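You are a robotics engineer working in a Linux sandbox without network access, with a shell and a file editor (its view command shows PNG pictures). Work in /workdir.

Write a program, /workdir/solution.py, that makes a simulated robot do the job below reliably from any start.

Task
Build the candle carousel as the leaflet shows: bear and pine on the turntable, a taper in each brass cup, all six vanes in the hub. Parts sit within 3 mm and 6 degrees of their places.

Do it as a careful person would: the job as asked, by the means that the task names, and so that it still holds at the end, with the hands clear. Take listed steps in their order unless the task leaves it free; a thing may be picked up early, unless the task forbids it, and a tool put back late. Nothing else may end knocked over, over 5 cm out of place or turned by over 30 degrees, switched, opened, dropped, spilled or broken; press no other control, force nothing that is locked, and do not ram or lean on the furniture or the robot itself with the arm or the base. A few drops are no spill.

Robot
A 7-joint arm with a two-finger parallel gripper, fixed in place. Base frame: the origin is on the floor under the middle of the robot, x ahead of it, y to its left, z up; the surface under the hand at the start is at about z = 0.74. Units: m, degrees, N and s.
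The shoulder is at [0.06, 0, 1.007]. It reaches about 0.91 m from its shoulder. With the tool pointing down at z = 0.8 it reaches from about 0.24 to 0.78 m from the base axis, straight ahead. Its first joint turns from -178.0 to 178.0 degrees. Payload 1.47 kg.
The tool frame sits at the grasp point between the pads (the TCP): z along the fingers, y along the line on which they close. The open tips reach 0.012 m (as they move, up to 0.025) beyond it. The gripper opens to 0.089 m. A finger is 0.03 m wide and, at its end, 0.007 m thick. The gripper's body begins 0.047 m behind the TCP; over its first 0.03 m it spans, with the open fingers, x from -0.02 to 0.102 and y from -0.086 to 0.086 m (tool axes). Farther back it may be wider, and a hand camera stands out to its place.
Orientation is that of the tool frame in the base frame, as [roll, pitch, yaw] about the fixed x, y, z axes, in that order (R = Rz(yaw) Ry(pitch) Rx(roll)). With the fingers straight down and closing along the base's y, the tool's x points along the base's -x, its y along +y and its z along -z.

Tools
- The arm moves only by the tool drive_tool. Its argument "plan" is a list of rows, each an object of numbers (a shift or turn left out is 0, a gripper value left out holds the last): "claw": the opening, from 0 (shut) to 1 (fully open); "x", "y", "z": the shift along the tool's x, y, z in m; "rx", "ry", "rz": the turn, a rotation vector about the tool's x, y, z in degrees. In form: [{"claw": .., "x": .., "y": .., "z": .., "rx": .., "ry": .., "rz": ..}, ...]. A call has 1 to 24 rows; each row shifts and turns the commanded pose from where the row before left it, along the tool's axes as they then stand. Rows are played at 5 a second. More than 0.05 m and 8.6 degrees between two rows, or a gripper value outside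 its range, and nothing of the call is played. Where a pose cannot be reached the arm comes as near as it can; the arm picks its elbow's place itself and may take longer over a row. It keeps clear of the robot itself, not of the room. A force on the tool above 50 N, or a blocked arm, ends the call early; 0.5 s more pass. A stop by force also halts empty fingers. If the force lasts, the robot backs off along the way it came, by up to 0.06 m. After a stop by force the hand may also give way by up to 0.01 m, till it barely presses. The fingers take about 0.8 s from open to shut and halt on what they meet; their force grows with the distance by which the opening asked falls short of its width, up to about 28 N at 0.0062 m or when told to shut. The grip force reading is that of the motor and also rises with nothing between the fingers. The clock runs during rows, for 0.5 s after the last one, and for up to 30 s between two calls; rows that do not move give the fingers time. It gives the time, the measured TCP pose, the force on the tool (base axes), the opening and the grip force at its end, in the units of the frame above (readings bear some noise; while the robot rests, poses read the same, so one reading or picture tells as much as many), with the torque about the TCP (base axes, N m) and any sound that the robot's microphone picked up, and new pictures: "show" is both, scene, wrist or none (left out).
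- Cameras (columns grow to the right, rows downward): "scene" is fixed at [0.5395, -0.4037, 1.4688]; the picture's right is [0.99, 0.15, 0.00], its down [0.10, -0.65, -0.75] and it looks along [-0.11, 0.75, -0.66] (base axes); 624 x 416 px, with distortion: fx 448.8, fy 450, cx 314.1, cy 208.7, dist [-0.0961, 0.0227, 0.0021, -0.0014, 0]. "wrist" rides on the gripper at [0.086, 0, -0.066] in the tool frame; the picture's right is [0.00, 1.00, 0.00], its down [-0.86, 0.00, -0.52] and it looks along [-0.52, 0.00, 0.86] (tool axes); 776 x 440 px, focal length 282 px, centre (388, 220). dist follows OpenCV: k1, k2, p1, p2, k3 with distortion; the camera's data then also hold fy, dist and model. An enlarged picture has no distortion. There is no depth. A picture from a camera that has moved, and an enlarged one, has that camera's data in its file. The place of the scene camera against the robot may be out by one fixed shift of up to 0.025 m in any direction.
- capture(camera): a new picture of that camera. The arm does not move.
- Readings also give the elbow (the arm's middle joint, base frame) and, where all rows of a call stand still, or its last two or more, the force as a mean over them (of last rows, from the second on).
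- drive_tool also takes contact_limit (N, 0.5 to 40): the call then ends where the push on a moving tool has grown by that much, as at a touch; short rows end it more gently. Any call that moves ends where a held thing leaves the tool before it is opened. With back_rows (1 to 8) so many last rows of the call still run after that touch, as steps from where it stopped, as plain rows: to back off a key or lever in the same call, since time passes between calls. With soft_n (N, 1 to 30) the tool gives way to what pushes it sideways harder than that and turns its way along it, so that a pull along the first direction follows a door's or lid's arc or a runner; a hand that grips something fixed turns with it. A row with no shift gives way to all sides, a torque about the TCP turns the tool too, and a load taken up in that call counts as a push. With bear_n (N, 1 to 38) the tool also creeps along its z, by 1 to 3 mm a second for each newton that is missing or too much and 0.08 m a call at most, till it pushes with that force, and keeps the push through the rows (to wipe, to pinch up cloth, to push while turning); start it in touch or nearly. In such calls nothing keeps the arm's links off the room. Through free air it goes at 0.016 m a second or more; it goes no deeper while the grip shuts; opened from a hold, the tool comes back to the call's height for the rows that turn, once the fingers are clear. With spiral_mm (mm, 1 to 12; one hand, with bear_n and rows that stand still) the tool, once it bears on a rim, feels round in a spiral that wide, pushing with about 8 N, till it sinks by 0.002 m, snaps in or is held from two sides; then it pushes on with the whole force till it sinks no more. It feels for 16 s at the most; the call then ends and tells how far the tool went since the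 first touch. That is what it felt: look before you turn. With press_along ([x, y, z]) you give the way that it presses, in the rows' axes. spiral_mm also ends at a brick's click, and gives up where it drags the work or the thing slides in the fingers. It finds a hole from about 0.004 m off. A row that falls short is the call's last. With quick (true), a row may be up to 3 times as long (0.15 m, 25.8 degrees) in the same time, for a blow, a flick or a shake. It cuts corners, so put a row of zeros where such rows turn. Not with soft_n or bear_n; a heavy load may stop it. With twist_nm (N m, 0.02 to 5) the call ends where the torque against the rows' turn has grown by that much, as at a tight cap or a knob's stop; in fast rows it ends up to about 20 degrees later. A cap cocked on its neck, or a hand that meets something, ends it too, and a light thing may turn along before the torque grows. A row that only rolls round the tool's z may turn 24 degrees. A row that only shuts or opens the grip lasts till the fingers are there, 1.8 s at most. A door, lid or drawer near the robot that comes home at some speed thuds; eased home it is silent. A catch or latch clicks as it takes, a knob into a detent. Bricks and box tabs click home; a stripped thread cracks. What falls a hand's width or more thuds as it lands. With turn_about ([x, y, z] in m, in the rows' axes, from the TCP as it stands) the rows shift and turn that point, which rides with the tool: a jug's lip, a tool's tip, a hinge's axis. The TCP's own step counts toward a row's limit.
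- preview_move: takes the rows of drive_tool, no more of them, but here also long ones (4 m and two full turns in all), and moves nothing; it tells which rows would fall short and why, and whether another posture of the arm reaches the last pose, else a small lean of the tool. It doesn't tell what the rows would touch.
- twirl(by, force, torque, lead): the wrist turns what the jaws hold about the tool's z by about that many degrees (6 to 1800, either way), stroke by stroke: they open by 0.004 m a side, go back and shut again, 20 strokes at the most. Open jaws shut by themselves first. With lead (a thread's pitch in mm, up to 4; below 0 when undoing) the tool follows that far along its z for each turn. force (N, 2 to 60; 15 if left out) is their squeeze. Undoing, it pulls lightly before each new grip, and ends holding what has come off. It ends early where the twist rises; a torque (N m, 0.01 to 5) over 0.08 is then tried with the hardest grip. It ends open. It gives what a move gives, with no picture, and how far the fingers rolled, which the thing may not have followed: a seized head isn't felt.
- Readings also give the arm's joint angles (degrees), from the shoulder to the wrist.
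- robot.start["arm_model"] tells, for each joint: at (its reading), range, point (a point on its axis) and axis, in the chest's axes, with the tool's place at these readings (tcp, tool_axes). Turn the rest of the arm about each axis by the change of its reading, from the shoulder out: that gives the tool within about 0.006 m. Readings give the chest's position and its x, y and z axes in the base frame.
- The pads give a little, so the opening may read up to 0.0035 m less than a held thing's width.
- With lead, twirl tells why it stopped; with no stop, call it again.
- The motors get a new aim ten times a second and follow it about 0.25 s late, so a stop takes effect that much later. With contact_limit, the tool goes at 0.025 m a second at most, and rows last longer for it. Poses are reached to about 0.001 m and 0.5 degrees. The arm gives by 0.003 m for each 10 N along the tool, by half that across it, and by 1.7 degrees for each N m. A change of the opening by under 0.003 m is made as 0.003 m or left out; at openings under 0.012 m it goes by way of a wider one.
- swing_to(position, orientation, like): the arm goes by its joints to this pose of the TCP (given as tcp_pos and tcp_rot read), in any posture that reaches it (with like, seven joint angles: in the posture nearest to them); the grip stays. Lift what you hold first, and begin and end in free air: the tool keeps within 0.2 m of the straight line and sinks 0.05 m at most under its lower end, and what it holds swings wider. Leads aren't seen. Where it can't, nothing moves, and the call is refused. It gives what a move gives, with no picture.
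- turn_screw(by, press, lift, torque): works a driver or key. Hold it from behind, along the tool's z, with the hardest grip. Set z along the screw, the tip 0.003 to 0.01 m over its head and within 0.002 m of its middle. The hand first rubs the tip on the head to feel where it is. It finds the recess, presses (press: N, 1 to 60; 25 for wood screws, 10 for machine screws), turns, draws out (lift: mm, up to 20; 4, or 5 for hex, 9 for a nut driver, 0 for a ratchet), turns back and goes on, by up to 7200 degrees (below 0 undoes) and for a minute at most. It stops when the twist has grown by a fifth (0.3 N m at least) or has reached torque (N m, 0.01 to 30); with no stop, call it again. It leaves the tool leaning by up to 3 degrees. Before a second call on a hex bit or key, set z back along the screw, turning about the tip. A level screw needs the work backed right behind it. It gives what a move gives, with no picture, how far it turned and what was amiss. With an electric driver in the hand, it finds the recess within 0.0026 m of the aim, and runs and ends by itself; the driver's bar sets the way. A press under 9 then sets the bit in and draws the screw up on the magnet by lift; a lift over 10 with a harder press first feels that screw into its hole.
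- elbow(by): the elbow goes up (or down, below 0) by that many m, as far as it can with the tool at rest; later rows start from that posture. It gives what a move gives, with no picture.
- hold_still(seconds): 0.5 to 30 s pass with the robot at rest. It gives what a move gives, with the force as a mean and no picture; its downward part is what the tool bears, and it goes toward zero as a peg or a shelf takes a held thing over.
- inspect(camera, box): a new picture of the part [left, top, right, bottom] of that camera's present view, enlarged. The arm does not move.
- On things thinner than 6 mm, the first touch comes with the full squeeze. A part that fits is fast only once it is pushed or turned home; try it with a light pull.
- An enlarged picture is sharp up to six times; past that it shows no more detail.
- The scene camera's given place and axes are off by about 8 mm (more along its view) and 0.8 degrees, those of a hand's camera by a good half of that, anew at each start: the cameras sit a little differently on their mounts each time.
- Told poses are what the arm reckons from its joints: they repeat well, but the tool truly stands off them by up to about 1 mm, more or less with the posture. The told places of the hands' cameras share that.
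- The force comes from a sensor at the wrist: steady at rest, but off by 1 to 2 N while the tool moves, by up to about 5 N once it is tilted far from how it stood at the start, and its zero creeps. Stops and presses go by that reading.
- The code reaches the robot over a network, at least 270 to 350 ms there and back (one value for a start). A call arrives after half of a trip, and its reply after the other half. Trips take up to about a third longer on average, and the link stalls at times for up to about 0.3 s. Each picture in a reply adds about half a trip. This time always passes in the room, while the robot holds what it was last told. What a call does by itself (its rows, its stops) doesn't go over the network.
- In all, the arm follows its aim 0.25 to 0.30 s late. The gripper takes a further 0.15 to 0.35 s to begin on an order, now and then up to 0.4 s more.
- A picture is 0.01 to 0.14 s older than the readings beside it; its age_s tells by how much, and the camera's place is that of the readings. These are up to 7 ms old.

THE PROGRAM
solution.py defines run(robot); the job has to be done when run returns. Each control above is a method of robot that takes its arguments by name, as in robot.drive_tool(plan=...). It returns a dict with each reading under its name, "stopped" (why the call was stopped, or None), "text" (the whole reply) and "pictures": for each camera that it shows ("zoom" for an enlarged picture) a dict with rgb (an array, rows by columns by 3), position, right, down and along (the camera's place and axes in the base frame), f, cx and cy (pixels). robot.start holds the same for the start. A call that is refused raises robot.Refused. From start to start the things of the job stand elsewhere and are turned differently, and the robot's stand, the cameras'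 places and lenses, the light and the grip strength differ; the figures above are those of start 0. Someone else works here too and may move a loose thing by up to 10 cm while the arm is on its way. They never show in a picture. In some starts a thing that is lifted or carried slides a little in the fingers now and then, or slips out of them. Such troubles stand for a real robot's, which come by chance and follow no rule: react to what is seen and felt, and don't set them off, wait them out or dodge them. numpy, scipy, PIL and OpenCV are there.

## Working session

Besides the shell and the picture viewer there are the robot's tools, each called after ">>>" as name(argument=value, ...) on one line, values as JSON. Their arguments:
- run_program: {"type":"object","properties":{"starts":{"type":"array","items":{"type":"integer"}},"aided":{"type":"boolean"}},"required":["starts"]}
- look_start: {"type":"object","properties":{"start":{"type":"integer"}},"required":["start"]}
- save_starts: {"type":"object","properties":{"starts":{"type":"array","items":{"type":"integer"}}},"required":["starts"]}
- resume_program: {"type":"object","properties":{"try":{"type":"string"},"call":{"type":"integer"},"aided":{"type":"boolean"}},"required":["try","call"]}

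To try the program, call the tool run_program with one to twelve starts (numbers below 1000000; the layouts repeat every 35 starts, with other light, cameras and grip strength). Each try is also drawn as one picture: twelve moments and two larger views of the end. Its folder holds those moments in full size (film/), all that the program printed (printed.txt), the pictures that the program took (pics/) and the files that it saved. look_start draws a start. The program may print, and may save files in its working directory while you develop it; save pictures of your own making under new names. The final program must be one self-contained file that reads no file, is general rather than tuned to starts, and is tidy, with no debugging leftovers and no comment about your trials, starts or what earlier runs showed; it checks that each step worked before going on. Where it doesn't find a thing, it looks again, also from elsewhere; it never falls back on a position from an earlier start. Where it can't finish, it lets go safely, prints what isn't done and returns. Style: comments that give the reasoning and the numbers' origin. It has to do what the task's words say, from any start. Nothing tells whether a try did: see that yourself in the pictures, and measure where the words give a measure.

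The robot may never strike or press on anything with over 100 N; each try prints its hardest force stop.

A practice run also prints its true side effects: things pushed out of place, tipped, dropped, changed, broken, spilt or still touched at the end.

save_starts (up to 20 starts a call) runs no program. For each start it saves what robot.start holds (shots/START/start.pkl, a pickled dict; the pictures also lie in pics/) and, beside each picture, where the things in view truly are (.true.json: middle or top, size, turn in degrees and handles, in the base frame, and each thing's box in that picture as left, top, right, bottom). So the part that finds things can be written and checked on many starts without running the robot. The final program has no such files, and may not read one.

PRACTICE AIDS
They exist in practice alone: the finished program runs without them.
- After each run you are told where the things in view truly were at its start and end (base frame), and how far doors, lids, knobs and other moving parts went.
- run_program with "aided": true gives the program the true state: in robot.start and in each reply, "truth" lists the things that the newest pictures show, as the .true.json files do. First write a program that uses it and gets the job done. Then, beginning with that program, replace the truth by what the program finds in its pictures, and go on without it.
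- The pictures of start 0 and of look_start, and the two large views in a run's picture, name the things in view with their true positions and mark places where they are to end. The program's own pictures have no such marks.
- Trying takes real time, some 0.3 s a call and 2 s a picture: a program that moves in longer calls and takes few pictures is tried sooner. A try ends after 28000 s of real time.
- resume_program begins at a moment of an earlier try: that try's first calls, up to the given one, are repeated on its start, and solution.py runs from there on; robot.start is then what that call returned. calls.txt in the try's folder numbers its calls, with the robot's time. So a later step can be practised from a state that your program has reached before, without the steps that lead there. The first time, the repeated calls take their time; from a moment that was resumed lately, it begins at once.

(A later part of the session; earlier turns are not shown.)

```bash
cd /workdir; cat src/00_head.py src/10_geometry.py src/20_shape.py src/30_kit.py
```

```text
"""Build the candle carousel in the order of its leaflet.

Turntable on the pin, bear and pine in its rings, tapers in the cups, hub on the
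spigot, three alternate vanes, then the other three.

Everything is found with the hand camera: a survey from above gives rough places,
and models of the parts are then fitted to the edges in enlarged pictures. Each
part is looked at just before it is taken, again in the fingers together with the
seat it goes into, and once more after it is let go.
"""
import collections
import contextlib
import functools
import itertools

import cv2
import numpy as np
from scipy import ndimage
from scipy.spatial import ConvexHull, cKDTree
from scipy.spatial.transform import Rotation


class Setback(Exception):
    """A step went wrong in a way that a fresh look and another attempt may mend."""


# ---------------------------------------------------------------------------
# Rigid motions (4 x 4 matrices, metres; angles in degrees unless told)
# ---------------------------------------------------------------------------

MM = 0.001
UP = np.array([0.0, 0.0, 1.0])


def pose(R=np.eye(3), p=(0, 0, 0)):
    T = np.eye(4)
    T[:3, :3], T[:3, 3] = R, p
    return T


def shift(x=0.0, y=0.0, z=0.0):
    return pose(p=(x, y, z))


def turn(vector):
    """Rotation matrix of a rotation vector in radians."""
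    return cv2.Rodrigues(np.array(vector, float))[0]


def turn_vector(R):
    return Rotation.from_matrix(R).as_rotvec()


def rot(axis, degrees):
    return pose(turn(np.eye(3)["xyz".index(axis)] * np.radians(degrees)))


def inv(T):
    return pose(T[:3, :3].T, -T[:3, :3].T @ T[:3, 3])


def apply(T, points):
    return np.asarray(points) @ T[:3, :3].T + T[:3, 3]


def unit(v):
    return v / np.maximum(np.linalg.norm(v, axis=-1, keepdims=True), 1e-12)


def nudge(T, step):
    """T shifted by step[:3] and turned about its own origin by step[3:] (outer axes)."""
    return pose(turn(step[3:]) @ T[:3, :3], T[:3, 3] + step[:3])


def heading(T):
    return np.degrees(np.arctan2(T[1, 0], T[0, 0]))


def lean(T):
    """Angle between the frame's z and the vertical."""
    return np.degrees(np.arccos(np.clip(T[2, 2], -1, 1)))


def gap(A, B):
    """Distance and angle between two poses."""
    return (np.linalg.norm(A[:3, 3] - B[:3, 3]),
            np.degrees(np.linalg.norm(turn_vector(A[:3, :3].T @ B[:3, :3]))))


def wrap(degrees, period=360.0):
    return (degrees + period / 2) % period - period / 2


# ---------------------------------------------------------------------------
# Shapes: edges to fit, convex solids to hide and to bump, all given in mm
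# ---------------------------------------------------------------------------

COLOURS = ("table", "wood", "red", "amber", "green", "black", "white", "steel")


def circle(radius, count, centre=(0, 0)):
    a = np.arange(count) * 2 * np.pi / count
    return np.c_[np.cos(a), np.sin(a)] * radius + centre


def rectangle(x0, x1, y0, y1):
    return np.array([(x0, y0), (x1, y0), (x1, y1), (x0, y1)], float)


def level(points, z):
    return np.c_[points, np.full(len(points), z)]


def convex_pieces(outline):
    """Cut an anticlockwise outline into triangles (ear clipping), unless it is convex."""
    def left(a, b, c):
        return (b - a)[..., 0] * (c - a)[..., 1] - (b - a)[..., 1] * (c - a)[..., 0]

    if (left(np.roll(outline, 1, 0), outline, np.roll(outline, -1, 0)) >= 0).all():
        return [outline]
    rest, pieces = list(outline), []
    while len(rest) > 3:
        for i in range(len(rest)):
            a, b, c = rest[i - 1], rest[i], rest[(i + 1) % len(rest)]
            p = np.array(rest)
            within = (left(a, b, p) > 1e-9) & (left(b, c, p) > 1e-9) & (left(c, a, p) > 1e-9)
            if left(a, b, c) > 1e-9 and not within.any():
                pieces.append(np.array([a, b, c]))
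                del rest[i]
                break
        else:
            break
    return pieces + [np.array(rest)]


def skin(hull, spacing):
    """Points on a convex hull, one for each cube of that size; corners come first."""
    points = [hull.points[hull.vertices]]
    for corners in hull.points[hull.simplices]:
        count = int(np.ptp(corners, axis=0).max() / spacing * 1.5) + 1
        i, j = np.triu_indices(count + 1)
        points.append(np.c_[i, j - i, count - j] / count @ corners)
    points = np.vstack(points)
    cubes = np.floor(points / spacing + 0.51).astype(int) @ (1, 2 ** 12, 2 ** 24)
    return points[np.unique(cubes, return_index=True)[1]]


class Shape:
    """A part as the camera sees it.

    An edge is a row of: both ends, the normals of its two faces, the widths of
    these faces, whether it only shows as an outline (the side of something
    round) and its colour.
    """

    def __init__(self, colour):
        self.colour = colour
        self.rows, self.hulls, self.hull_colours = [], [], []

    def add_edges(self, a, b, n1, n2, w1, w2, soft=False, colour=None, frame=np.eye(4)):
        one = np.ones((len(a), 1))
        R = frame[:3, :3].T
        self.rows.append(np.hstack([
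            apply(frame, a * MM), apply(frame, b * MM), one * n1 @ R, one * n2 @ R,
            one * np.reshape(w1, (-1, 1)) * MM, one * np.reshape(w2, (-1, 1)) * MM,
            one * soft, one * COLOURS.index(colour or self.colour)]))

    def add_solid(self, points, colour=None, frame=np.eye(4)):
        self.hulls.append(apply(frame, np.array(points, float) * MM))
        self.hull_colours.append(COLOURS.index(colour or self.colour))
        return self

    def prism(self, outline, z0, z1, colour=None, frame=np.eye(4)):
        """An anticlockwise outline drawn out from z0 to z1."""
        a = np.array(outline, float)
        b = np.roll(a, -1, 0)
        length = np.linalg.norm(b - a, axis=1)
        side = level(unit(b - a)[:, ::-1] * (1, -1), 0)
        across = np.ptp(a, axis=0).min()
        for z, face in ((z0, -UP), (z1, UP)):
            self.add_edges(level(a, z), level(b, z), side, face, z1 - z0, across,
                           colour=colour, frame=frame)
        self.add_edges(level(a, z0), level(a, z1), side, np.roll(side, 1, 0), length,
                       np.roll(length, 1), colour=colour, frame=frame)
        for piece in convex_pieces(a):
            self.add_solid(np.r_[level(piece, z0), level(piece, z1)], colour, frame)
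        return self

    def lathe(self, profile, centre=(0, 0), colour=None, count=48, smooth=False):
        """A turned piece; the profile lists (radius, height) from the bottom up. A smooth one
        shows only its outline."""
        p = np.array([(0, profile[0][1]), *profile, (0, profile[-1][1])], float)
        length = np.linalg.norm(np.diff(p, axis=0), axis=1)
        slope = unit(np.diff(p, axis=0))
        out = unit(circle(1, count) + np.roll(circle(1, count), -1, 0))
        normals = [level(out * dz, -dr) for dr, dz in slope]
        rings = [level(circle(r, count, centre), z) for r, z in p]
        for i in range(1, len(p) - 1):
            self.add_edges(rings[i], np.roll(rings[i], -1, 0), normals[i - 1], normals[i],
                           length[i - 1], length[i], smooth, colour)
            if p[i + 1, 1] > p[i, 1]:
                self.add_edges(rings[i], rings[i + 1], normals[i], np.roll(normals[i], 1, 0),
                               length[i], length[i], True, colour)
                self.add_solid(np.r_[rings[i][::3], rings[i + 1][::3]], colour)
        return self

    def hole(self, outline, z, face=UP, colour=None):
        """The mouth of a hole in a level face."""
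        a = level(outline, z)
        self.add_edges(a, np.roll(a, -1, 0), face, face, 10, 10, colour=colour)
        return self

    def done(self, spacing=2.5):
        """Work out the solids' planes, and a cloud of surface points `spacing` mm apart."""
        self.edges = np.vstack(self.rows) if self.rows else np.zeros((0, 16))
        hulls = [ConvexHull(points) for points in self.hulls]
        planes = [np.unique(hull.equations.round(6), axis=0) for hull in hulls]
        self.planes = np.vstack(planes)
        self.first_plane = np.cumsum([0] + [len(p) for p in planes[:-1]])
        self.corners = np.vstack(self.hulls)
        self.centre = (self.corners.min(0) + self.corners.max(0)) / 2
        self.radius = np.linalg.norm(self.corners - self.centre, axis=1).max()
        if spacing:
            skins = [skin(hull, spacing * MM) for hull in hulls]
            middles, counts = [s.mean(0) for s in skins], [len(s) for s in skins]
            self.mass_centre = np.average([(s.min(0) + s.max(0)) / 2 for s in skins], axis=0,
                                          weights=[hull.volume for hull in hulls])
            self.cloud = np.vstack(skins)
            self.core = 0.6 * self.cloud + 0.4 * np.repeat(middles, counts, axis=0)
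            self.cloud_colours = np.repeat(self.hull_colours, counts)
        return self

    def resting(self, down):
        """The stable pose on a level surface in which `down` points most nearly down."""
        hull = ConvexHull(self.corners)
        normals, heights = hull.equations[:, :3], -hull.equations @ np.r_[self.mass_centre, 1]
        # A face is stable where the foot of the centre of mass lies within the hull.
        feet = self.mass_centre + normals * heights[:, None]
        stable = (feet @ normals.T + hull.equations[:, 3]).max(1) < 0.01 * MM
        face = np.argmax(np.where(stable, normals @ down, -9))
        axis = unit(np.cross(normals[face], -UP) + (1e-9, 0, 0))
        R = turn(axis * np.arccos(np.clip(-normals[face, 2], -1, 1)))
        return pose(R, (0, 0, -hull.equations[face, 3]))

    def hides(self, points, eye):
        """Which points (own frame) lie behind or within this shape, seen from the eye."""
        reach = np.linalg.norm(eye - points, axis=1)
        ray = (eye - points) / reach[:, None]
        hidden = np.zeros(len(points), bool)
        near = np.linalg.norm(np.cross(self.centre - points, ray), axis=1) < self.radius
        # The solids are shrunk by 0.1 mm, so that an edge is not hidden by its own faces.
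        height = points[near] @ self.planes[:, :3].T + self.planes[:, 3] + 0.1 * MM
        rate = ray[near] @ self.planes[:, :3].T
        t = -height / np.where(np.abs(rate) < 1e-9, 1e-9, rate)
        enter = np.maximum.reduceat(np.where(rate < -1e-9, t, 0), self.first_plane, axis=1)
        leave = np.minimum.reduceat(np.where(rate >= -1e-9, t, 9), self.first_plane, axis=1)
        hidden[near] = (np.maximum(enter, 0) < np.minimum(leave, reach[near, None])).any(1)
        return hidden

    def clearance(self, points):
        """A lower bound of each point's distance (own frame); below 0 within."""
        height = points @ self.planes[:, :3].T + self.planes[:, 3]
        return np.maximum.reduceat(height, self.first_plane, axis=1).min(1)


# ---------------------------------------------------------------------------
# The kit: sizes in mm, measured on the parts; z is up as they are built in
# ---------------------------------------------------------------------------

TABLE = 0.74                # the work surface, as given with the robot
UPRIGHT = rot("x", 90)      # stands an outline up in the x-z plane
CUPS = [rot("z", 90 + 120 * k) @ shift(94.2 * MM, 0, 25 * MM) for k in range(3)]
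RINGS = [rot("z", 180 * k) @ shift(39 * MM, 0, 6 * MM) @ rot("z", -90) for k in range(2)]
SOCKETS = [rot("z", 60 * k) @ shift(19.1 * MM, 0, 18 * MM) for k in range(6)]
WASHER = shift(z=28 * MM)   # where the turntable sits on the base
COLLAR = shift(z=135 * MM)  # where the hub sits on the turntable
BORES = [shift(55 * MM * k, 0, 6 * MM) for k in (-1, 0, 1)]
SLOTS = [shift(-12.8 * MM, 65 * MM * k, 24.7 * MM) @ rot("y", 5) for k in (-1, 0, 1)]


def base_shape():
    shape = Shape("red").lathe([(115, 0), (115, 16), (110, 22)], count=96)
    shape.lathe([(11, 22), (11, 28)], colour="amber")
    shape.lathe([(3, 28), (3, 77), (1.5, 79)], colour="steel")
    for cup in CUPS:
        centre = cup[:2, 3] / MM
        shape.lathe([(16, 22), (16, 23), (13, 23), (13, 40)], centre, "amber")
        shape.hole(circle(11.1, 24, centre), 40, colour="amber")
    return shape.done(4)


def turntable_shape():
    shape = Shape("wood").lathe([(60, 0), (60, 6), (9, 6), (9, 123.1), (13, 130.4), (13, 135),
                                 (5, 135), (5, 149.1), (3.8, 151)])
    for ring in RINGS:
        centre = ring[:2, 3] / MM
        shape.lathe([(17.1, 6), (17.1, 11.7)], centre).hole(circle(15.3, 24, centre), 11.7)
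    return shape.done()


def figure_shape(outline, colour):
    """A flat figure on a round foot. The foot's chamfer lies in the shade and shows no edge."""
    shape = Shape("wood").lathe([(14, 1.6), (14, 9.8)])
    shape.add_solid(np.r_[level(circle(12.5, 16), 0), level(circle(14, 16), 1.6)])
    return shape.prism(outline, -3.9, 3.9, colour, UPRIGHT).done()


def pine_shape():
    half = [(3.9, 10), (3.9, 18.5), (18.9, 18.5), (7.9, 34.5), (14.9, 34.5), (4.9, 50.5), (9.9, 50.5)]
    return figure_shape(half + [(0, 67.8)] + [(-x, z) for x, z in reversed(half)], "green")


def bear_shape():
    return figure_shape([
        (-18.7, 10), (-14.2, 10), (-11.2, 22.1), (-7.4, 10), (-2, 10), (-5, 22.4), (2.1, 23),
        (2.3, 10), (6.6, 10), (8.7, 22), (11.4, 10), (18, 10), (15.3, 14.1), (14.4, 25.2),
        (19.3, 27.6), (25, 27.7), (26.5, 29.7), (23.3, 34.8), (17.9, 38.1), (17.3, 41.2),
        (14.7, 39.9), (9.1, 44.5), (3.6, 41.8), (-5.2, 43.3), (-13, 42.4), (-17.6, 36.7),
        (-19.1, 27.7)], "black")


def taper_shape():
    shape = Shape("amber").lathe([(9, 2.2), (9, 75.8), (3, 85.3)], smooth=True)
    shape.add_solid(np.r_[level(circle(7, 16), 0), level(circle(9, 16), 2.2)])
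    return shape.lathe([(0.8, 85.3), (0.8, 91.3)], colour="steel", smooth=True).done()


def hub_shape():
    shape = Shape("red").lathe([(28.3, 0), (28.3, 18)]).hole(circle(5.5, 24), 18)
    for socket in SOCKETS:
        mouth = level(rectangle(-4.25, 4.25, -4.25, 4.25), 0) * MM
        shape.hole(apply(socket, mouth)[:, :2] / MM, 18)
    return shape.hole(circle(5.5, 24), 0, -UP).done()


def vane_shape():
    """The origin is where the peg leaves the shank; x runs out to the blade."""
    shape = Shape("wood").prism(rectangle(-4, 4, -3.9, 3.9), -11.5, 0)
    shape.add_solid(np.r_[level(rectangle(-4, 4, -3.9, 3.9), -11.5),
                          level(rectangle(-2.5, 2.5, -2.4, 2.4), -13)])
    shape.prism(rectangle(-4, 42, -3.9, 3.9), 0, 11.7)
    blade = [(36, -9), (92, -23), (104, -13), (107, 0), (104, 13), (92, 23), (36, 9)]
    return shape.prism(blade, -1.4, 1.4, frame=shift(z=6 * MM) @ rot("x", 30)).done()


def block_shape():
    shape = Shape("wood").prism(rectangle(-85, 85, -25, 25), 0, 22)
    for bore in BORES:
        shape.hole(circle(10.2, 24, bore[:2, 3] / MM), 22)
    return shape.done(3)


def holder_shape():
    shape = Shape("wood").prism(rectangle(-32.5, 32.5, -90, 90), 0, 8)
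    shape.prism(rectangle(-24.6, -2.4, -90, 90), 8, 24)
    for slot in SLOTS:
        shape.hole(rectangle(-4.25, 4.25, -4.25, 4.25) + slot[:2, 3] / MM, 24)
    return shape.done(3)


def leaflet_shape():
    """A card that leans back; its foot lies behind it, out of the arm's way."""
    card = [(-97, 0), (-94.5, 0), (47, 265), (45, 266)]
    return Shape("white").prism(card, -210, 210, frame=rot("z", 90) @ UPRIGHT).done(8)


def spins(step, period):
    return [rot("z", angle) for angle in range(0, period, step)]


class Kind:
    """A sort of thing.

    period: the turn about z after which it looks the same (0 if it is round).
    doubts: moves that change its looks so little that a fit has to try each of them.
    downs:  the sides that it may rest on, the usual one first; None is standing upright.
    slack:  how far it may lean when it is let go, and still fall onto that side.
    entry:  how far (mm) it sinks from first touching its seat to sitting in it.
    nose:   the point (mm) that meets the seat first.
    """

    def __init__(self, name, count, shape, period, doubts=(np.eye(4),), downs=(None,), slack=0,
                 entry=0, nose=(0, 0, 0)):
        self.name, self.count, self.shape = name, count, shape
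        self.period, self.doubts, self.slack = period, doubts, slack
        self.rests = [np.eye(4) if down is None else shape.resting(down) for down in downs]
        self.entry, self.nose = entry * MM, np.array(nose) * MM


def rolled(angle):
    """A vane's turn about the middle line of its shank."""
    return shift(z=6 * MM) @ rot("x", angle) @ shift(z=-6 * MM)


# A vane may lie propped on something, rolled and pitched about the middle of its blade.
PROPPED = [shift(0.07, 0, 0.006) @ rot("y", pitch) @ rot("x", roll) @ shift(-0.07, 0, -0.006)
           for pitch in (0, 14, -14, -28) for roll in (0, 25, -25)]
BASE = Kind("base", 1, base_shape(), 120, spins(15, 120))
TURNTABLE = Kind("turntable", 1, turntable_shape(), 180, spins(15, 180), [None, (1, 0, 0.3)], 36, 51)
BEAR = Kind("bear", 1, bear_shape(), 360, spins(180, 360), [None, (0, 1, 0), (0, -1, 0)], 18, 5.7)
PINE = Kind("pine", 1, pine_shape(), 180, downs=[None, (0, 1, 0)], slack=18, entry=5.7)
TAPER = Kind("taper", 3, taper_shape(), 0, downs=[None, (1, 0, 0)], entry=15)
HUB = Kind("hub", 1, hub_shape(), 60, spins(15, 60), [None, (1, 0, 0), (0, 0, 1)], 9, 16)
VANE = Kind("vane", 6, vane_shape(), 360, PROPPED, [(0, 0, -1), (0, 1, 0), (0, -0.5, 0.87)], 27, 13,
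            nose=(0, 0, -13))
BLOCK = Kind("candle block", 1, block_shape(), 180)
HOLDER = Kind("vane holder", 2, holder_shape(), 360,
              [spin @ shift(y=y * MM) for spin in spins(180, 360) for y in (0, -14, 14)])
LEAFLET = Kind("leaflet", 1, leaflet_shape(), 360)
# In the order of the search: what is easy to tell comes first, and then explains the rest.
KINDS = (BASE, LEAFLET, TURNTABLE, HUB, TAPER, HOLDER, BLOCK, BEAR, PINE, VANE)
# The steps of the leaflet: each kind of part, what it goes onto, and the seats there.
STEPS = {TURNTABLE: (BASE, [WASHER]), BEAR: (TURNTABLE, RINGS), PINE: (TURNTABLE, RINGS),
         TAPER: (BASE, CUPS), HUB: (TURNTABLE, [COLLAR]), VANE: (HUB, SOCKETS)}
# Where the kit keeps some of its parts.
STORES = {VANE: (HOLDER, SLOTS), TAPER: (BLOCK, BORES)}
```

```bash
cd /workdir; cat src/40_arm.py; cat src/60_scene.py | head -150
```

```text
# ---------------------------------------------------------------------------
# The hand and the arm
# ---------------------------------------------------------------------------

FULL_OPENING = 0.089
# The hand camera in the tool frame, as given with the robot (it looks 31 degrees inward).
MOUNT = shift(0.0865, 0, -0.0663) @ rot("y", -31.1) @ rot("z", 90)
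# The mast of the robot's stand, from the shoulder; the arm's links stop 0.11 m short of it.
MAST, MAST_GAP = np.array([-0.16, 0.14]), 0.11


def fingertip(opening):
    """How far the tips stand beyond the TCP: 12 mm when open, swinging on 55 mm links."""
    return 0.012 + np.sqrt(0.055 ** 2 - (opening / 2 - 0.009) ** 2) - 0.042


def hand_boxes(opening):
    """Boxes (low corner, high corner) round the half of the hand with y >= 0."""
    y, z = opening / 2 / MM, fingertip(opening) / MM
    return MM * np.array([
        [(-15, y, z - 40), (15, y + 7, z)],                     # pad
        [(-9, y, z - 52), (9, y + 13, z - 8)],                  # plate behind it
        [(-14, y, z - 52), (14, y + 20, z - 35)],               # its hinge
        [(-16, 0, -47), (16, y + 32, z - 46)],                  # links, widening upward
        [(-16, 0, -105), (16, min(y + 53, 87), z - 54)],
        [(-20, 0, -80), (20, 52, -47)],                         # housing
        [(-28, 0, -152), (28, 52, -77)],
        [(-50, 0, -125), (0, 20, -83)],                         # connector
        [(75, 0, -94), (114, 14, -55)],                         # camera
        [(0, 0, -160), (100, 20, -85)],                         # its bracket
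        [(-46, 0, -290), (46, 46, -150)]])                      # wrist


def box_clearance(boxes, points):
    """Distance from the boxes, mirrored in y, to each point (tool frame); below 0 within."""
    folded = np.c_[points[:, 0], np.abs(points[:, 1]), points[:, 2]][:, None]
    low = np.where(boxes[:, 0] == 0, -1, boxes[:, 0]) * (0, 1, 0) + boxes[:, 0] * (1, 0, 1)
    outside = np.maximum(low - folded, folded - boxes[:, 1])
    return (np.sqrt((np.maximum(outside, 0) ** 2).sum(2)) + np.minimum(outside.max(2), 0)).min(1)


def box_corners(boxes):
    """Eight corners of each box and of its mirror image."""
    pick = np.array(list(itertools.product((0, 1), repeat=3)))
    corners = boxes[:, pick, np.arange(3)]
    return np.r_[corners, corners * (1, -1, 1)]


def pointing_down(yaw, tilt=0.0):
    """Tool axes with x towards `yaw` and the fingers tilted from straight down towards it."""
    return rot("z", yaw) @ rot("x", 180) @ rot("y", tilt)


class Kinematics:
    """The arm's chain from robot.start, for many postures at once (radians)."""

    def __init__(self, start):
        model, chest = start["arm_model"], np.array(start["chest position"])
        self.zero, self.limits = np.radians(model["at"]), np.radians(model["range"])
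        self.points, self.axes = model["point"] + chest, unit(np.array(model["axis"]))
        self.tool = pose(Rotation.from_matrix(np.transpose(model["tool_axes"])).as_matrix(),
                         model["tcp"] + chest)
        self.shoulder = self.points[1]
        # Narrower than the joints allow: the elbow stays over the stand and upright; the arm is
        # straight with joint 4 near 22 and folded at 170; a forearm rolled far is near a flip; a
        # wrist bent farther brings the camera against the forearm.
        self.limits[1:6] = np.radians([(-48, 110), (-55, 55), (27, 168), (-88, 88), (-80, 140)])

    def forward(self, q):
        """Tool poses, and a point on and the direction of each joint's axis."""
        R, t = np.tile(np.eye(3), (len(q), 1, 1)), np.zeros((len(q), 3))
        points, axes = np.zeros((2, len(q), 7, 3))
        for j in range(7):
            points[:, j], axes[:, j] = R @ self.points[j] + t, R @ self.axes[j]
            R = R @ Rotation.from_rotvec(np.outer(q[:, j] - self.zero[j], self.axes[j])).as_matrix()
            t = points[:, j] - R @ self.points[j]
        T = np.tile(np.eye(4), (len(q), 1, 1))
        T[:, :3, :3], T[:, :3, 3] = R, t
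        return T @ self.tool, points, axes

    def inverse(self, poses, seed=None):
        """Elbow-up postures for the poses, and the room left to the nearest limit (degrees;
        2 mm from the mast count as one)."""
        poses = np.reshape(poses, (-1, 4, 4))
        if seed is None:
            wrist = poses[:, :3, 3] - 0.25 * poses[:, :3, 2] - self.shoulder
            q = np.tile(np.radians([0, 25, 0, 85, 0, 60, 0]), (len(poses), 1))
            q[:, 0] = np.arctan2(wrist[:, 1], wrist[:, 0])
            left = np.swapaxes(self.forward(q)[0], 1, 2)[:, :3, :3] @ poses[:, :3, :3]
            q[:, 6] = np.arctan2(left[:, 1, 0] - left[:, 0, 1], left[:, 0, 0] + left[:, 1, 1])
        else:
            q = np.array(seed, float) * np.ones((len(poses), 1))
        # A faint pull keeps the elbow upright (joint 3) and the forearm unrolled (joint 5), and a
        # stronger one keeps joint 1 from turning the upper arm towards the mast.
        pull, farthest = np.array([0, 0, 2e-4, 0, 2e-5, 0, 0]), np.radians(95) * np.eye(7)[0]
        for step in range(24):
            T, points, axes = self.forward(q)
            miss = np.c_[poses[:, :3, 3] - T[:, :3, 3],
                         0.2 * turn_vector(poses[:, :3, :3] @ np.swapaxes(T[:, :3, :3], 1, 2))]
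            J = np.concatenate([np.cross(axes, T[:, None, :3, 3] - points), 0.2 * axes], 2)
            weight = (pull + 1e-3 * (q > farthest) * (farthest > 0)) * (step < 18)
            change = np.linalg.solve(J @ np.swapaxes(J, 1, 2) + (weight + 1e-4)[:, None] * np.eye(7),
                                     J @ miss[..., None] - (weight * (q - farthest))[..., None])[..., 0]
            q += change / np.maximum(1, np.abs(change).max(1) / 0.4)[:, None]
            q[:, 3] = np.maximum(q[:, 3], np.radians(23))
        if seed is None:
            q[:, 6] = wrap(q[:, 6], 2 * np.pi)
        room = np.degrees(np.minimum(q - self.limits[:, 0], self.limits[:, 1] - q)).min(1)
        links = np.concatenate([np.linspace(points[:, j], points[:, j + 2], 8) for j in (1, 3)])
        apart = np.linalg.norm(links[..., :2] - self.shoulder[:2] - MAST, axis=2).min(0)
        room = np.minimum(room, (apart - MAST_GAP) / (2 * MM))
        # With joints 2 and 6 both near 0 the arm is singular, and rows throw it about.
        room = np.minimum(room, np.degrees(np.hypot(q[:, 1], q[:, 5])) - 15)
        return q, np.where(np.linalg.norm(miss, axis=1) < MM, room, -99)

    def swings(self, start, end):
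        """Postures that cut a way by the joints into short swings. Where the tool would stray 0.2 m
        from the straight line or sink 0.05 m, swing_to makes for some other posture; these keep
        within 0.4 of both."""
        track = self.forward(np.linspace(start, end, 9))[0][:, :3, 3]
        line = np.linspace(track[0], track[-1], 9)
        if (np.linalg.norm(track - line, axis=1).max() < 0.08 and track[:, 2].min() > line[:, 2].min() - 0.02
                and np.abs(end - start).max() < np.radians(120)):
            return [end]
        return self.swings(start, (start + end) / 2) + self.swings((start + end) / 2, end)

    def link_spheres(self, q):
        """Centres of 60 mm spheres that cover the forearm and the wrist."""
        points = self.forward(q)[1]
        share = np.linspace(0, 1, 7)[:, None]
        forearm = points[:, None, 3] * (1 - share) + points[:, None, 5] * share
        return np.concatenate([forearm, points[:, None, 5:7].mean(2)], 1)


def between(A, B, step=0.04):
    """Poses along the straight line from A (left out) to B, within a row's limits."""
    distance, angle = gap(A, B)
    count = int(max(1, np.ceil(distance / step), np.ceil(angle / 8)))
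    change = np.r_[B[:3, 3] - A[:3, 3], turn_vector(B[:3, :3] @ A[:3, :3].T)]
    return [nudge(A, change * (k + 1) / count) for k in range(count)]


class Arm:
    """Moves the tool. Rows count from the commanded pose, so that is tracked as `aim`.

    The tool stands off its told pose by up to 1 mm, with the posture. Each picture tells
    where it is by the camera's reckoning, and `error` carries that on to the moves nearby.
    """

    def __init__(self, robot):
        self.robot, self.chain = robot, Kinematics(robot.start)
        self.load, self.error = None, np.eye(4)
        self.note(robot.start)
        self.aim = self.pose

    def note(self, reply):
        self.pose = pose(Rotation.from_euler("xyz", reply["tcp_rot"], degrees=True).as_matrix(),
                         reply["tcp_pos"]) @ self.error
        self.joints, self.opening = np.radians(reply["joint angles"]), reply["width"]
        return reply["stopped"]

    def correct(self, tool):
        change = inv(self.pose) @ tool
        self.pose, self.aim, self.error = tool, self.aim @ change, self.error @ change

    def follow(self, poses, **options):
        """Play the poses as rows. Tells whether a touch ended them early."""
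        poses = [T for A, B in zip([self.aim, *poses], poses) for T in between(A, B, 0.045)]
        for first in range(0, len(poses), 24):
            batch, rows = poses[first:first + 24], []
            for A, B in zip([self.aim, *batch], batch):
                step = inv(A) @ B
                values = np.r_[step[:3, 3], np.degrees(turn_vector(step[:3, :3]))]
                rows.append(dict(zip(("x", "y", "z", "rx", "ry", "rz"), values.tolist())))
            stopped = self.note(self.robot.drive_tool(plan=rows, **options))
            if stopped:
                # The aim stays on the rows' line, as far along it as the tool got.
                line = [T for A, B in zip([self.aim, *batch], batch) for T in between(A, B, MM / 4)]
                batch = [min(line, key=lambda T: np.dot(gap(T, self.pose), (1, 0.002)))]
            if self.arrive(batch[-1], stopped, "contact_limit" in options):
                return True
        return False

    def arrive(self, aim, stopped, feeling=False):
        """Take stock after a move. Beyond the joints' dead band (1 mm, 0.5 degrees) the
        reading is trusted over the tracked aim, whose small errors add up on long ways."""
        distance, angle = gap(aim, self.pose)
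        self.aim = pose((self.pose if angle > 0.8 else aim)[:3, :3],
                        (self.pose if distance > 1.5 * MM else aim)[:3, 3])
        if self.load and ("left" in str(stopped) or self.opening < 3 * MM):
            name, self.load = self.load.kind.name, None
            raise Setback(f"the {name} slipped out of the fingers")
        if (stopped and not feeling) or distance > 12 * MM or angle > 4:
            raise Setback(f"the arm fell short: {stopped or 'out of reach'}")
        return bool(stopped)

    def move(self, goal, step=0.04, **options):
        return self.follow(between(self.aim, goal, step) + [goal], **options)

    def settle(self, goal):
        """Come closer over or under the goal than the joints' dead band allows in one move."""
        self.move(goal, 4 * MM)
        for _ in range(3):
            miss = goal[:3, 3] - self.pose[:3, 3]
            if np.hypot(*miss[:2]) < 0.35 * MM:
                break
            self.move(shift(*miss[:2]) @ self.aim)

    def swing(self, goal, joints):
        """Go by the joints, which also undoes the elbow's drift; by rows if that is refused."""
        angles = Rotation.from_matrix(goal[:3, :3]).as_euler("xyz", degrees=True)
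        try:
            reply = self.robot.swing_to(position=goal[:3, 3].tolist(), orientation=angles.tolist(),
                                        like=np.degrees(joints).tolist())
        except self.robot.Refused:
            way = self.chain.forward(np.linspace(self.joints, joints, 12)[1:-1])[0]
            self.follow([*way, goal])
        else:
            self.error = np.eye(4)
            self.arrive(goal, self.note(reply))
            if np.abs(np.subtract(*self.chain.link_spheres(np.array([self.joints, joints])))).max() > 0.08:
                raise Setback("the arm took another posture than was asked for")

    def grip(self, opening):
        """Open or shut the fingers; the second row gives them time to come to rest."""
        claw = float(np.clip(opening / FULL_OPENING, 0, 1))
        self.note(self.robot.drive_tool(plan=[{"claw": claw}, {"claw": claw}]))

    def wait(self):
        """Stand still for a moment, to learn whether the load is still there."""
        self.arrive(self.aim, self.note(self.robot.hold_still(seconds=0.5)))


# ---------------------------------------------------------------------------
# What stands where
# ---------------------------------------------------------------------------

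# The share of its edges that the pictures bear out: about a quarter for a wrong pose, a half for
# a small dark thing from afar, three quarters from close by.
FOUND, SURE = 0.4, 0.65
# With less than this share of its edges in sight, a thing that spins freely cannot be placed.
GLIMPSE = 0.35
# How a thing is searched for: by colour as it usually stands, by its edges where it lies on
# something of its own colour, and on any of its sides.
USUAL, ON_WOOD, FALLEN = range(3)
# The play of the carousel's bearings, as spreads about the seat; both spin freely.
PLAY = {TURNTABLE: (0.8, 0.8, 0.8, 0.8, 0.8, 15), HUB: (1.5, 1.5, 0.8, 2, 2, 15)}
# How far a part may be from its place, as the task gives it. A vane whose peg is home sits as
# well as it can; it droops by 4 degrees in its socket, and as much again on a tipped hub.
TOLERANCE, DROOP = (3 * MM, 6), (3 * MM, 14)


class Thing:
    """Something on the table. Once built in or held, it has a parent and rides on it."""

    def __init__(self, kind, T):
        self.kind, self.local = kind, T
        self.parent, self.seat, self.firm = None, None, False

    @property
    def pose(self):
        return self.local if self.parent is None else self.parent.pose @ self.local

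    def put(self, T):
        self.local = T if self.parent is None else inv(self.parent.pose) @ T

    def turn_least(self, T):
        """Go to T, or to the twin of it that is turned least from the present pose."""
        spin = heading(inv(self.pose) @ T)
        self.put(T @ rot("z", (wrap(spin, self.kind.period) if self.kind.period else 0) - spin))

    def attach(self, parent, seat=None):
        T = self.pose
        self.parent, self.seat = parent, seat
        self.put(T)

    @property
    def body(self):
        return self.kind.shape, self.pose

    @property
    def cloud(self):
        return apply(self.pose, self.kind.shape.cloud)

    @property
    def corners(self):
        return apply(self.pose, self.kind.shape.corners)

    @property
    def centre(self):
        return apply(self.pose, self.kind.shape.centre)

    @property
    def standing(self):
        return lean(self.pose) < 3 and abs(self.pose[2, 3] - TABLE) < 2.5 * MM

    def misfit(self, place):
        """Distance and angle from a place; the spin of a part on a round seat does not count."""
        change = inv(place) @ self.pose
        spin = wrap(heading(change), self.kind.period) if self.kind in (BEAR, PINE, VANE) else 0
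        return np.linalg.norm(change[:3, 3]), np.hypot(lean(change), spin)

    def sits_in(self, parent, seat):
        limits = DROOP if self.kind is VANE else TOLERANCE
        return bool(np.all(np.less(self.misfit(parent.pose @ seat), limits)))


def tipping(sockets):
    """How the hub leans with vanes in these sockets. A vane's weight acts 67 mm out and the hub
    weighs about two and a half vanes; once that turns it over the 13 mm rim of the collar, it
    leans as far as the spigot lets it."""
    pull = sum((socket[:3, 0] for socket in sockets), np.zeros(3))
    if 67 * np.linalg.norm(pull) < 13 * (2.5 + len(sockets)):
        return np.eye(4)
    towards = rot("z", np.degrees(np.arctan2(pull[1], pull[0])))
    return towards @ shift(12.5 * MM) @ rot("y", 4.5) @ shift(-13 * MM) @ inv(towards)


def share_shown(view, shape, T, others=()):
    probes = apply(T, some(shape.cloud, 30))
    return (view.shows(probes) & ~view.hidden(probes, others)).mean()


def telling_views(views, shape, T, most=5):
    """The views that show the most of the shape, and show it largest."""
    def worth(view):
        distance = np.linalg.norm(view.camera[:3, 3] - apply(T, shape.centre))
        return share_shown(view, shape, T) ** 2 * view.f / distance
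    return sorted(views, key=worth, reverse=True)[:most]


def colour_share(views, shape, T, others):
    """The share of a shape's visible points that have its colours; a half if none shows."""
    index, matches = some(np.arange(len(shape.core)), 80), [np.full(10, 0.5)]
    probes = apply(T, shape.core[index])
    for view in views:
        seen = view.shows(probes) & ~view.hidden(probes, others)
        rgb = view.rgb[tuple(view.project(probes[seen])[0][:, ::-1].round().astype(int).T)]
        colours = shape.cloud_colours[index[seen]]
        # In the shade a dark part loses its hue, but it shows less red than the table, and wood more.
        dark = (hues(rgb) - view.lens.table_hue) @ (1, 0, 1) < 0
        matches.append(np.where(np.isin(colours, DARK), dark, view.lens.likeness(rgb, colours)))
    return np.concatenate(matches).mean()


def merit(found):
    return found.support * min(found.seen / 0.5, 1)


def best_fit(kind, T, views, others, sigma=STANDING, enough=1.0):
    """Fit from T and from the poses that could be mistaken for it, till one is good enough."""
    views, best = telling_views(views, kind.shape, T), Fit(T, 0.0, 0.0)
    for doubt in kind.doubts:
        best = max(best, fit(kind.shape, T @ doubt, views, sigma, others=others), key=merit)
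        if best.support > (min(enough, 0.75) if kind is VANE else enough):
            break
    return right_way_up(best, views, others) if kind is VANE else best


def right_way_up(found, views, others):
    """Turned over, a vane looks the same but for its peg. Gives the fit whose peg is borne out and
    not sunk in the table or in anything else, unless that has a hole for it."""
    def worth(rival):
        tip = apply(rival.pose, VANE.nose[None] * 0.8)
        sunk = tip[0, 2] < TABLE - MM or any(
            shape.clearance(apply(inv(T), tip))[0] < -MM
            and not any(gap(T @ hole, rival.pose)[0] < 6 * MM for hole in SLOTS + SOCKETS) for shape, T in others)
        return merit(rival) - 0.1 * sunk + 0.01 * (rival is found)

    return max(found, fit(VANE.shape, found.pose @ rolled(180), views, IN_SEAT, NEARBY, others), key=worth)


class Scene:
    def __init__(self):
        self.things, self.outline, self.strangers = [], None, np.zeros((0, 3))
        self.doubted = []  # (kind, pose) that a close look did not bear out

    def all(self, kind):
        return [thing for thing in self.things if thing.kind is kind]

    def one(self, kind):
```

```bash
cd /workdir; cat src/60_scene.py | tail -n +151
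```

```text
        return next(iter(self.all(kind)), None)

    def loose(self, kind):
        return [thing for thing in self.all(kind) if thing.parent is None]

    def children(self, parent):
        return [thing for thing in self.things if thing.parent is parent]

    def family(self, thing):
        """The thing and all that rides on it, parents first."""
        return [thing] + [kin for child in self.children(thing) for kin in self.family(child)]

    def bodies(self, *but):
        return [thing.body for thing in self.things if thing not in but]

    def in_doubt(self, kind, T):
        return any(other is kind and alike(kind, T, place, 0.01, 20) for other, place in self.doubted)

    def missing(self):
        return [kind for kind in KINDS if len(self.all(kind)) < kind.count]

    def undone(self):
        """The steps that lack parts, in the leaflet's order."""
        return [kind for kind in STEPS if len(self.all(kind)) - len(self.loose(kind)) < kind.count]

    def open_seats(self, kind):
        """(parent, seat) for the empty seats that the carousel so far offers this kind."""
        carrier, seats = STEPS.get(kind, (None, ()))
        return [(parent, seat) for parent in self.all(carrier) for seat in seats
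                if (carrier is BASE or parent.parent)
                and not any(child.seat is seat for child in self.children(parent))]

    def adopt(self):
        """Count the loose parts that sit in a proper seat as built in."""
        for kind in STEPS:
            for part in self.loose(kind):
                for parent, seat in self.open_seats(kind):
                    if part.sits_in(parent, seat):
                        part.attach(parent, seat)

    def host(self, part):
        """The thing in one of whose holes a loose part stands, in the kit or askew on the carousel."""
        for carrier, seats in (STORES.get(part.kind, (None, ())), STEPS[part.kind]):
            for thing, seat in itertools.product(self.all(carrier), seats):
                if gap(thing.pose @ seat, part.pose)[0] < 8 * MM:
                    return thing
        return None

    def loosen(self, thing):
        for kin in self.family(thing):
            kin.attach(None)

    def overlaps(self, kind, T, leeway=1):
        """Whether a thing at T would run through a known one or through the table."""
        core = apply(T, some(kind.shape.core, 150))
        inside = core[:, 2] < TABLE - 2 * MM
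        for shape, other in self.bodies():
            inside |= shape.clearance(apply(inv(other), core)) < 0
        # The solids have no holes, and a taper stands in its block with a fifth of its length.
        return inside.mean() > leeway * (0.35 if kind is TAPER else 0.2)

    def disc(self):
        """Points all over the disc in which vanes on the hub may spin."""
        return [apply(hub.pose @ spin @ SOCKETS[0], some(VANE.shape.cloud, 100))
                for hub in self.all(HUB) if hub.parent for spin in spins(10, 360)]

    def lying_on(self, thing):
        """The other loose parts that lie over this one."""
        cloud, covers = thing.cloud, []
        tree = cKDTree(cloud[:, :2])
        for other in self.things:
            if other is not thing and other.parent is None and other.kind in STEPS:
                distance, index = tree.query(other.cloud[:, :2])
                over = distance < 2 * MM
                if over.any() and np.median(other.cloud[over, 2] - cloud[index[over], 2]) > 0:
                    covers.append(other)
        return covers

    def left_its_place(self, thing, view):
        """Whether the picture shows bare table where a quarter or more of the thing should be."""
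        probes = apply(thing.pose, some(thing.kind.shape.core, 120))
        probes = probes[view.shows(probes) & ~view.hidden(probes, [])]
        if len(probes) < 50:
            return False
        # Bare for 3 mm around, so that a thin thing need not be placed exactly.
        pixels, depth = view.project(probes)
        bare = cv2.distanceTransform((view.colour_map("table") > 127).astype(np.uint8), cv2.DIST_L2, 3)
        return (bare[tuple(pixels[:, ::-1].round().astype(int).T)] > 3 * MM * view.f / depth).mean() > 0.25

    def refit(self, thing, views):
        """Bring a thing's pose up to date if the pictures bear it out; gives the fit."""
        kind, vanes = thing.kind, self.children(thing) * (thing.kind is HUB)
        if vanes:
            self.follow_vanes(thing, views)
        prior, others = thing.pose, self.bodies(thing)
        if thing.parent is None:
            sigma = STANDING if thing.standing else IN_SEAT if kind is TAPER and lean(prior) < 6 else FREE
            if thing.standing:
                prior = shift(*prior[:3, 3]) @ rot("z", heading(prior))
        else:
            seat, sigma = thing.parent.pose @ thing.seat, PLAY.get(kind, IN_SEAT)
            if kind in PLAY:
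                prior = seat @ rot("z", heading(inv(seat) @ prior)) @ tipping([vane.seat for vane in vanes])
        found = fit(kind.shape, prior, telling_views(views, kind.shape, prior), sigma, NEARBY, others)
        if kind in PLAY and thing.parent and found.seen < GLIMPSE:
            return found
        if found.support < SURE and (thing.parent is None or kind in PLAY) and not vanes:
            found = max(found, best_fit(kind, prior, views, others, sigma, SURE + 0.1),
                        key=lambda other: merit(other) + 0.04 * (other is found))
        if found.support > FOUND:
            thing.turn_least(found.pose)
        return found

    def follow_vanes(self, hub, views):
        """Spin the hub to where its vanes show, if they plainly are not where they were."""
        def suits(angle):
            T = hub.pose @ rot("z", angle)
            return np.mean([colour_share(views, VANE.shape, T @ vane.local, []) for vane in self.children(hub)])

        views = telling_views(views, HUB.shape, hub.pose, 3)
        if suits(0) < 0.75:
            # Three or six vanes suit several spins alike; the least is taken.
            angle = max(range(-180, 180, 4), key=lambda angle: suits(angle) - abs(angle) / 4000)
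            if suits(angle) > max(suits(0) + 0.12, 0.7):
                hub.put(hub.pose @ rot("z", angle))

    def looks_right(self, thing, views):
        """From 0 to 1, how well the pictures show the thing's colours in its place. This serves
        where its edges are lost in the shade."""
        return colour_share(views, *thing.body, self.bodies(thing))

    def in_its_seat(self, part, found, views, likeness):
        """Whether a built-in part sits as it should; failing a fit, whether it looks that much like it."""
        if found.support < FOUND and self.looks_right(part, views) < likeness:
            return False
        return part.sits_in(part.parent, part.seat)

    def find_base(self, top):
        """Nothing else is as large and red, so its colour finds it, whatever stands on it.
        Tells whether it did."""
        top.explain([])
        guesses = [base.pose for base in self.all(BASE)] + [T for _, T in top.search(BASE, self.outline, most=3)]
        found = max((best_fit(BASE, T, top.views, []) for T in guesses), key=merit, default=None)
        # The camera's seat is not yet known at the first look, which spoils the fit.
        if not found or (self.all(BASE) and found.support < FOUND - 0.1):
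            return False
        if not self.all(BASE):
            self.things.append(Thing(BASE, found.pose))
        self.one(BASE).turn_least(found.pose)
        return True

    def take_stock(self, top):
        """Keep the loose things that are still in their places, and search for the rest."""
        for thing in [thing for thing in self.things if not thing.parent and thing.kind is not BASE]:
            if thing.kind is LEAFLET or self.refit(thing, top.views).support < FOUND:
                self.things.remove(thing)
        self.search_all(top, (USUAL, FALLEN))

    def find_strangers(self, top):
        top.explain(self.bodies())
        self.strangers = top.strangers(self.outline)

    def hiding_places(self):
        """Where a part may lie unseen from above, as (points, things): at anything unknown, and
        on or beside the larger things."""
        places, unknown = [], self.strangers[self.strangers[:, 2] < TABLE + 0.025]
        unknown = unknown[np.linalg.norm(unknown[:, :2], axis=1) < 1.0]
        while len(unknown) and len(places) < 3:
            near = np.linalg.norm(unknown - unknown[0], axis=1) < 0.12
            places.append((unknown[near], []))
            unknown = unknown[~near]
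        return places + [(thing.cloud, [thing]) for kind in (HOLDER, BASE, BLOCK, TURNTABLE)
                         for thing in self.loose(kind)]

    def search_all(self, top, efforts):
        for effort in efforts:
            for kind in self.missing():
                while kind in self.missing() and self.search(kind, top, effort):
                    self.adopt()

    def guesses(self, kind, top, effort):
        """Rough poses with the spreads of their priors: the seats for this kind in the kit and
        on the carousel, and then what the top view offers."""
        store, slots = STORES.get(kind, (None, ()))
        seats = [(thing, slot) for thing in self.all(store) for slot in slots] + self.open_seats(kind)
        seats = [parent.pose @ seat @ spin for parent, seat in seats
                 for spin in (kind.doubts if kind in PLAY else [np.eye(4)])]
        rests = (0,) if effort == USUAL else range(len(kind.rests))
        heights = (0, 12 * MM, 22 * MM)[:3 if effort != USUAL and kind in STEPS else 1 + (kind is VANE)]
        top.explain(self.bodies())
        finds = [T for _, T in top.search(kind, self.outline, rests, heights, 16, effort == ON_WOOD)
                 if not self.overlaps(kind, T, 2)]
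        sigma = (FREE if kind is VANE or (effort != USUAL and kind in STEPS)
                 else ON_END if kind is TAPER else STANDING)
        return ([(T, IN_SEAT) for T in seats if not self.overlaps(kind, T)]
                + [(T, sigma) for T in finds[:kind.count - len(self.all(kind)) + 2 + effort]])

    def candidates(self, kind, top, effort):
        """Fits from all guesses, the best first."""
        fits = []
        for T, sigma in self.guesses(kind, top, effort):
            if kind is LEAFLET:
                # Its print is full of false edges, and its colour alone places it well enough.
                return [Fit(T, 1.0, 1.0)]
            if sigma is IN_SEAT:
                fits.append(fit(kind.shape, T, telling_views(top.views, kind.shape, T), sigma,
                                NEARBY, self.bodies()))
            elif not any(found.support > SURE and alike(kind, T, found.pose, 0.02, 45)
                         for found in fits):
                fits.append(best_fit(kind, T, top.views, self.bodies(), sigma))
        # No part that the arm is to take lies a metre from it.
        return sorted((found for found in fits if found.seen > 0.7
                       and (kind not in STEPS or np.linalg.norm(found.pose[:2, 3]) < 1.05)
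                       and (found.support > SURE or not self.in_doubt(kind, found.pose))), key=merit, reverse=True)

    def search(self, kind, top, effort):
        """Add what can be found of this kind. Tells whether there was anything."""
        fits, before = self.candidates(kind, top, effort), len(self.things)
        # Pale wood has strong edges all over, so a vane has to do better than other things.
        # Doubtful finds wait until the sure ones have explained their part of the pictures.
        least = SURE if effort == ON_WOOD else FOUND + 0.12 * (kind is VANE or effort == FALLEN)
        least = max([least] + [found.support - 0.15 for found in fits])
        for found in fits:
            if found.support > least and kind in self.missing() and not self.overlaps(kind, found.pose):
                self.things.append(Thing(kind, found.pose))
        return len(self.things) > before

    def reconsider(self, thing, found, top):
        """Search afresh for a thing whose fit is doubtful, and keep the best pose."""
        self.things.remove(thing)
        for effort in (FALLEN, ON_WOOD):
            if found.support < SURE:
                rivals = [rival for rival in self.candidates(thing.kind, top, effort)
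                          if not self.overlaps(thing.kind, rival.pose)]
                found = max([found, *rivals], key=merit)
        if found.support > FOUND:
            thing.put(found.pose)
            self.things.append(thing)
        return found
```

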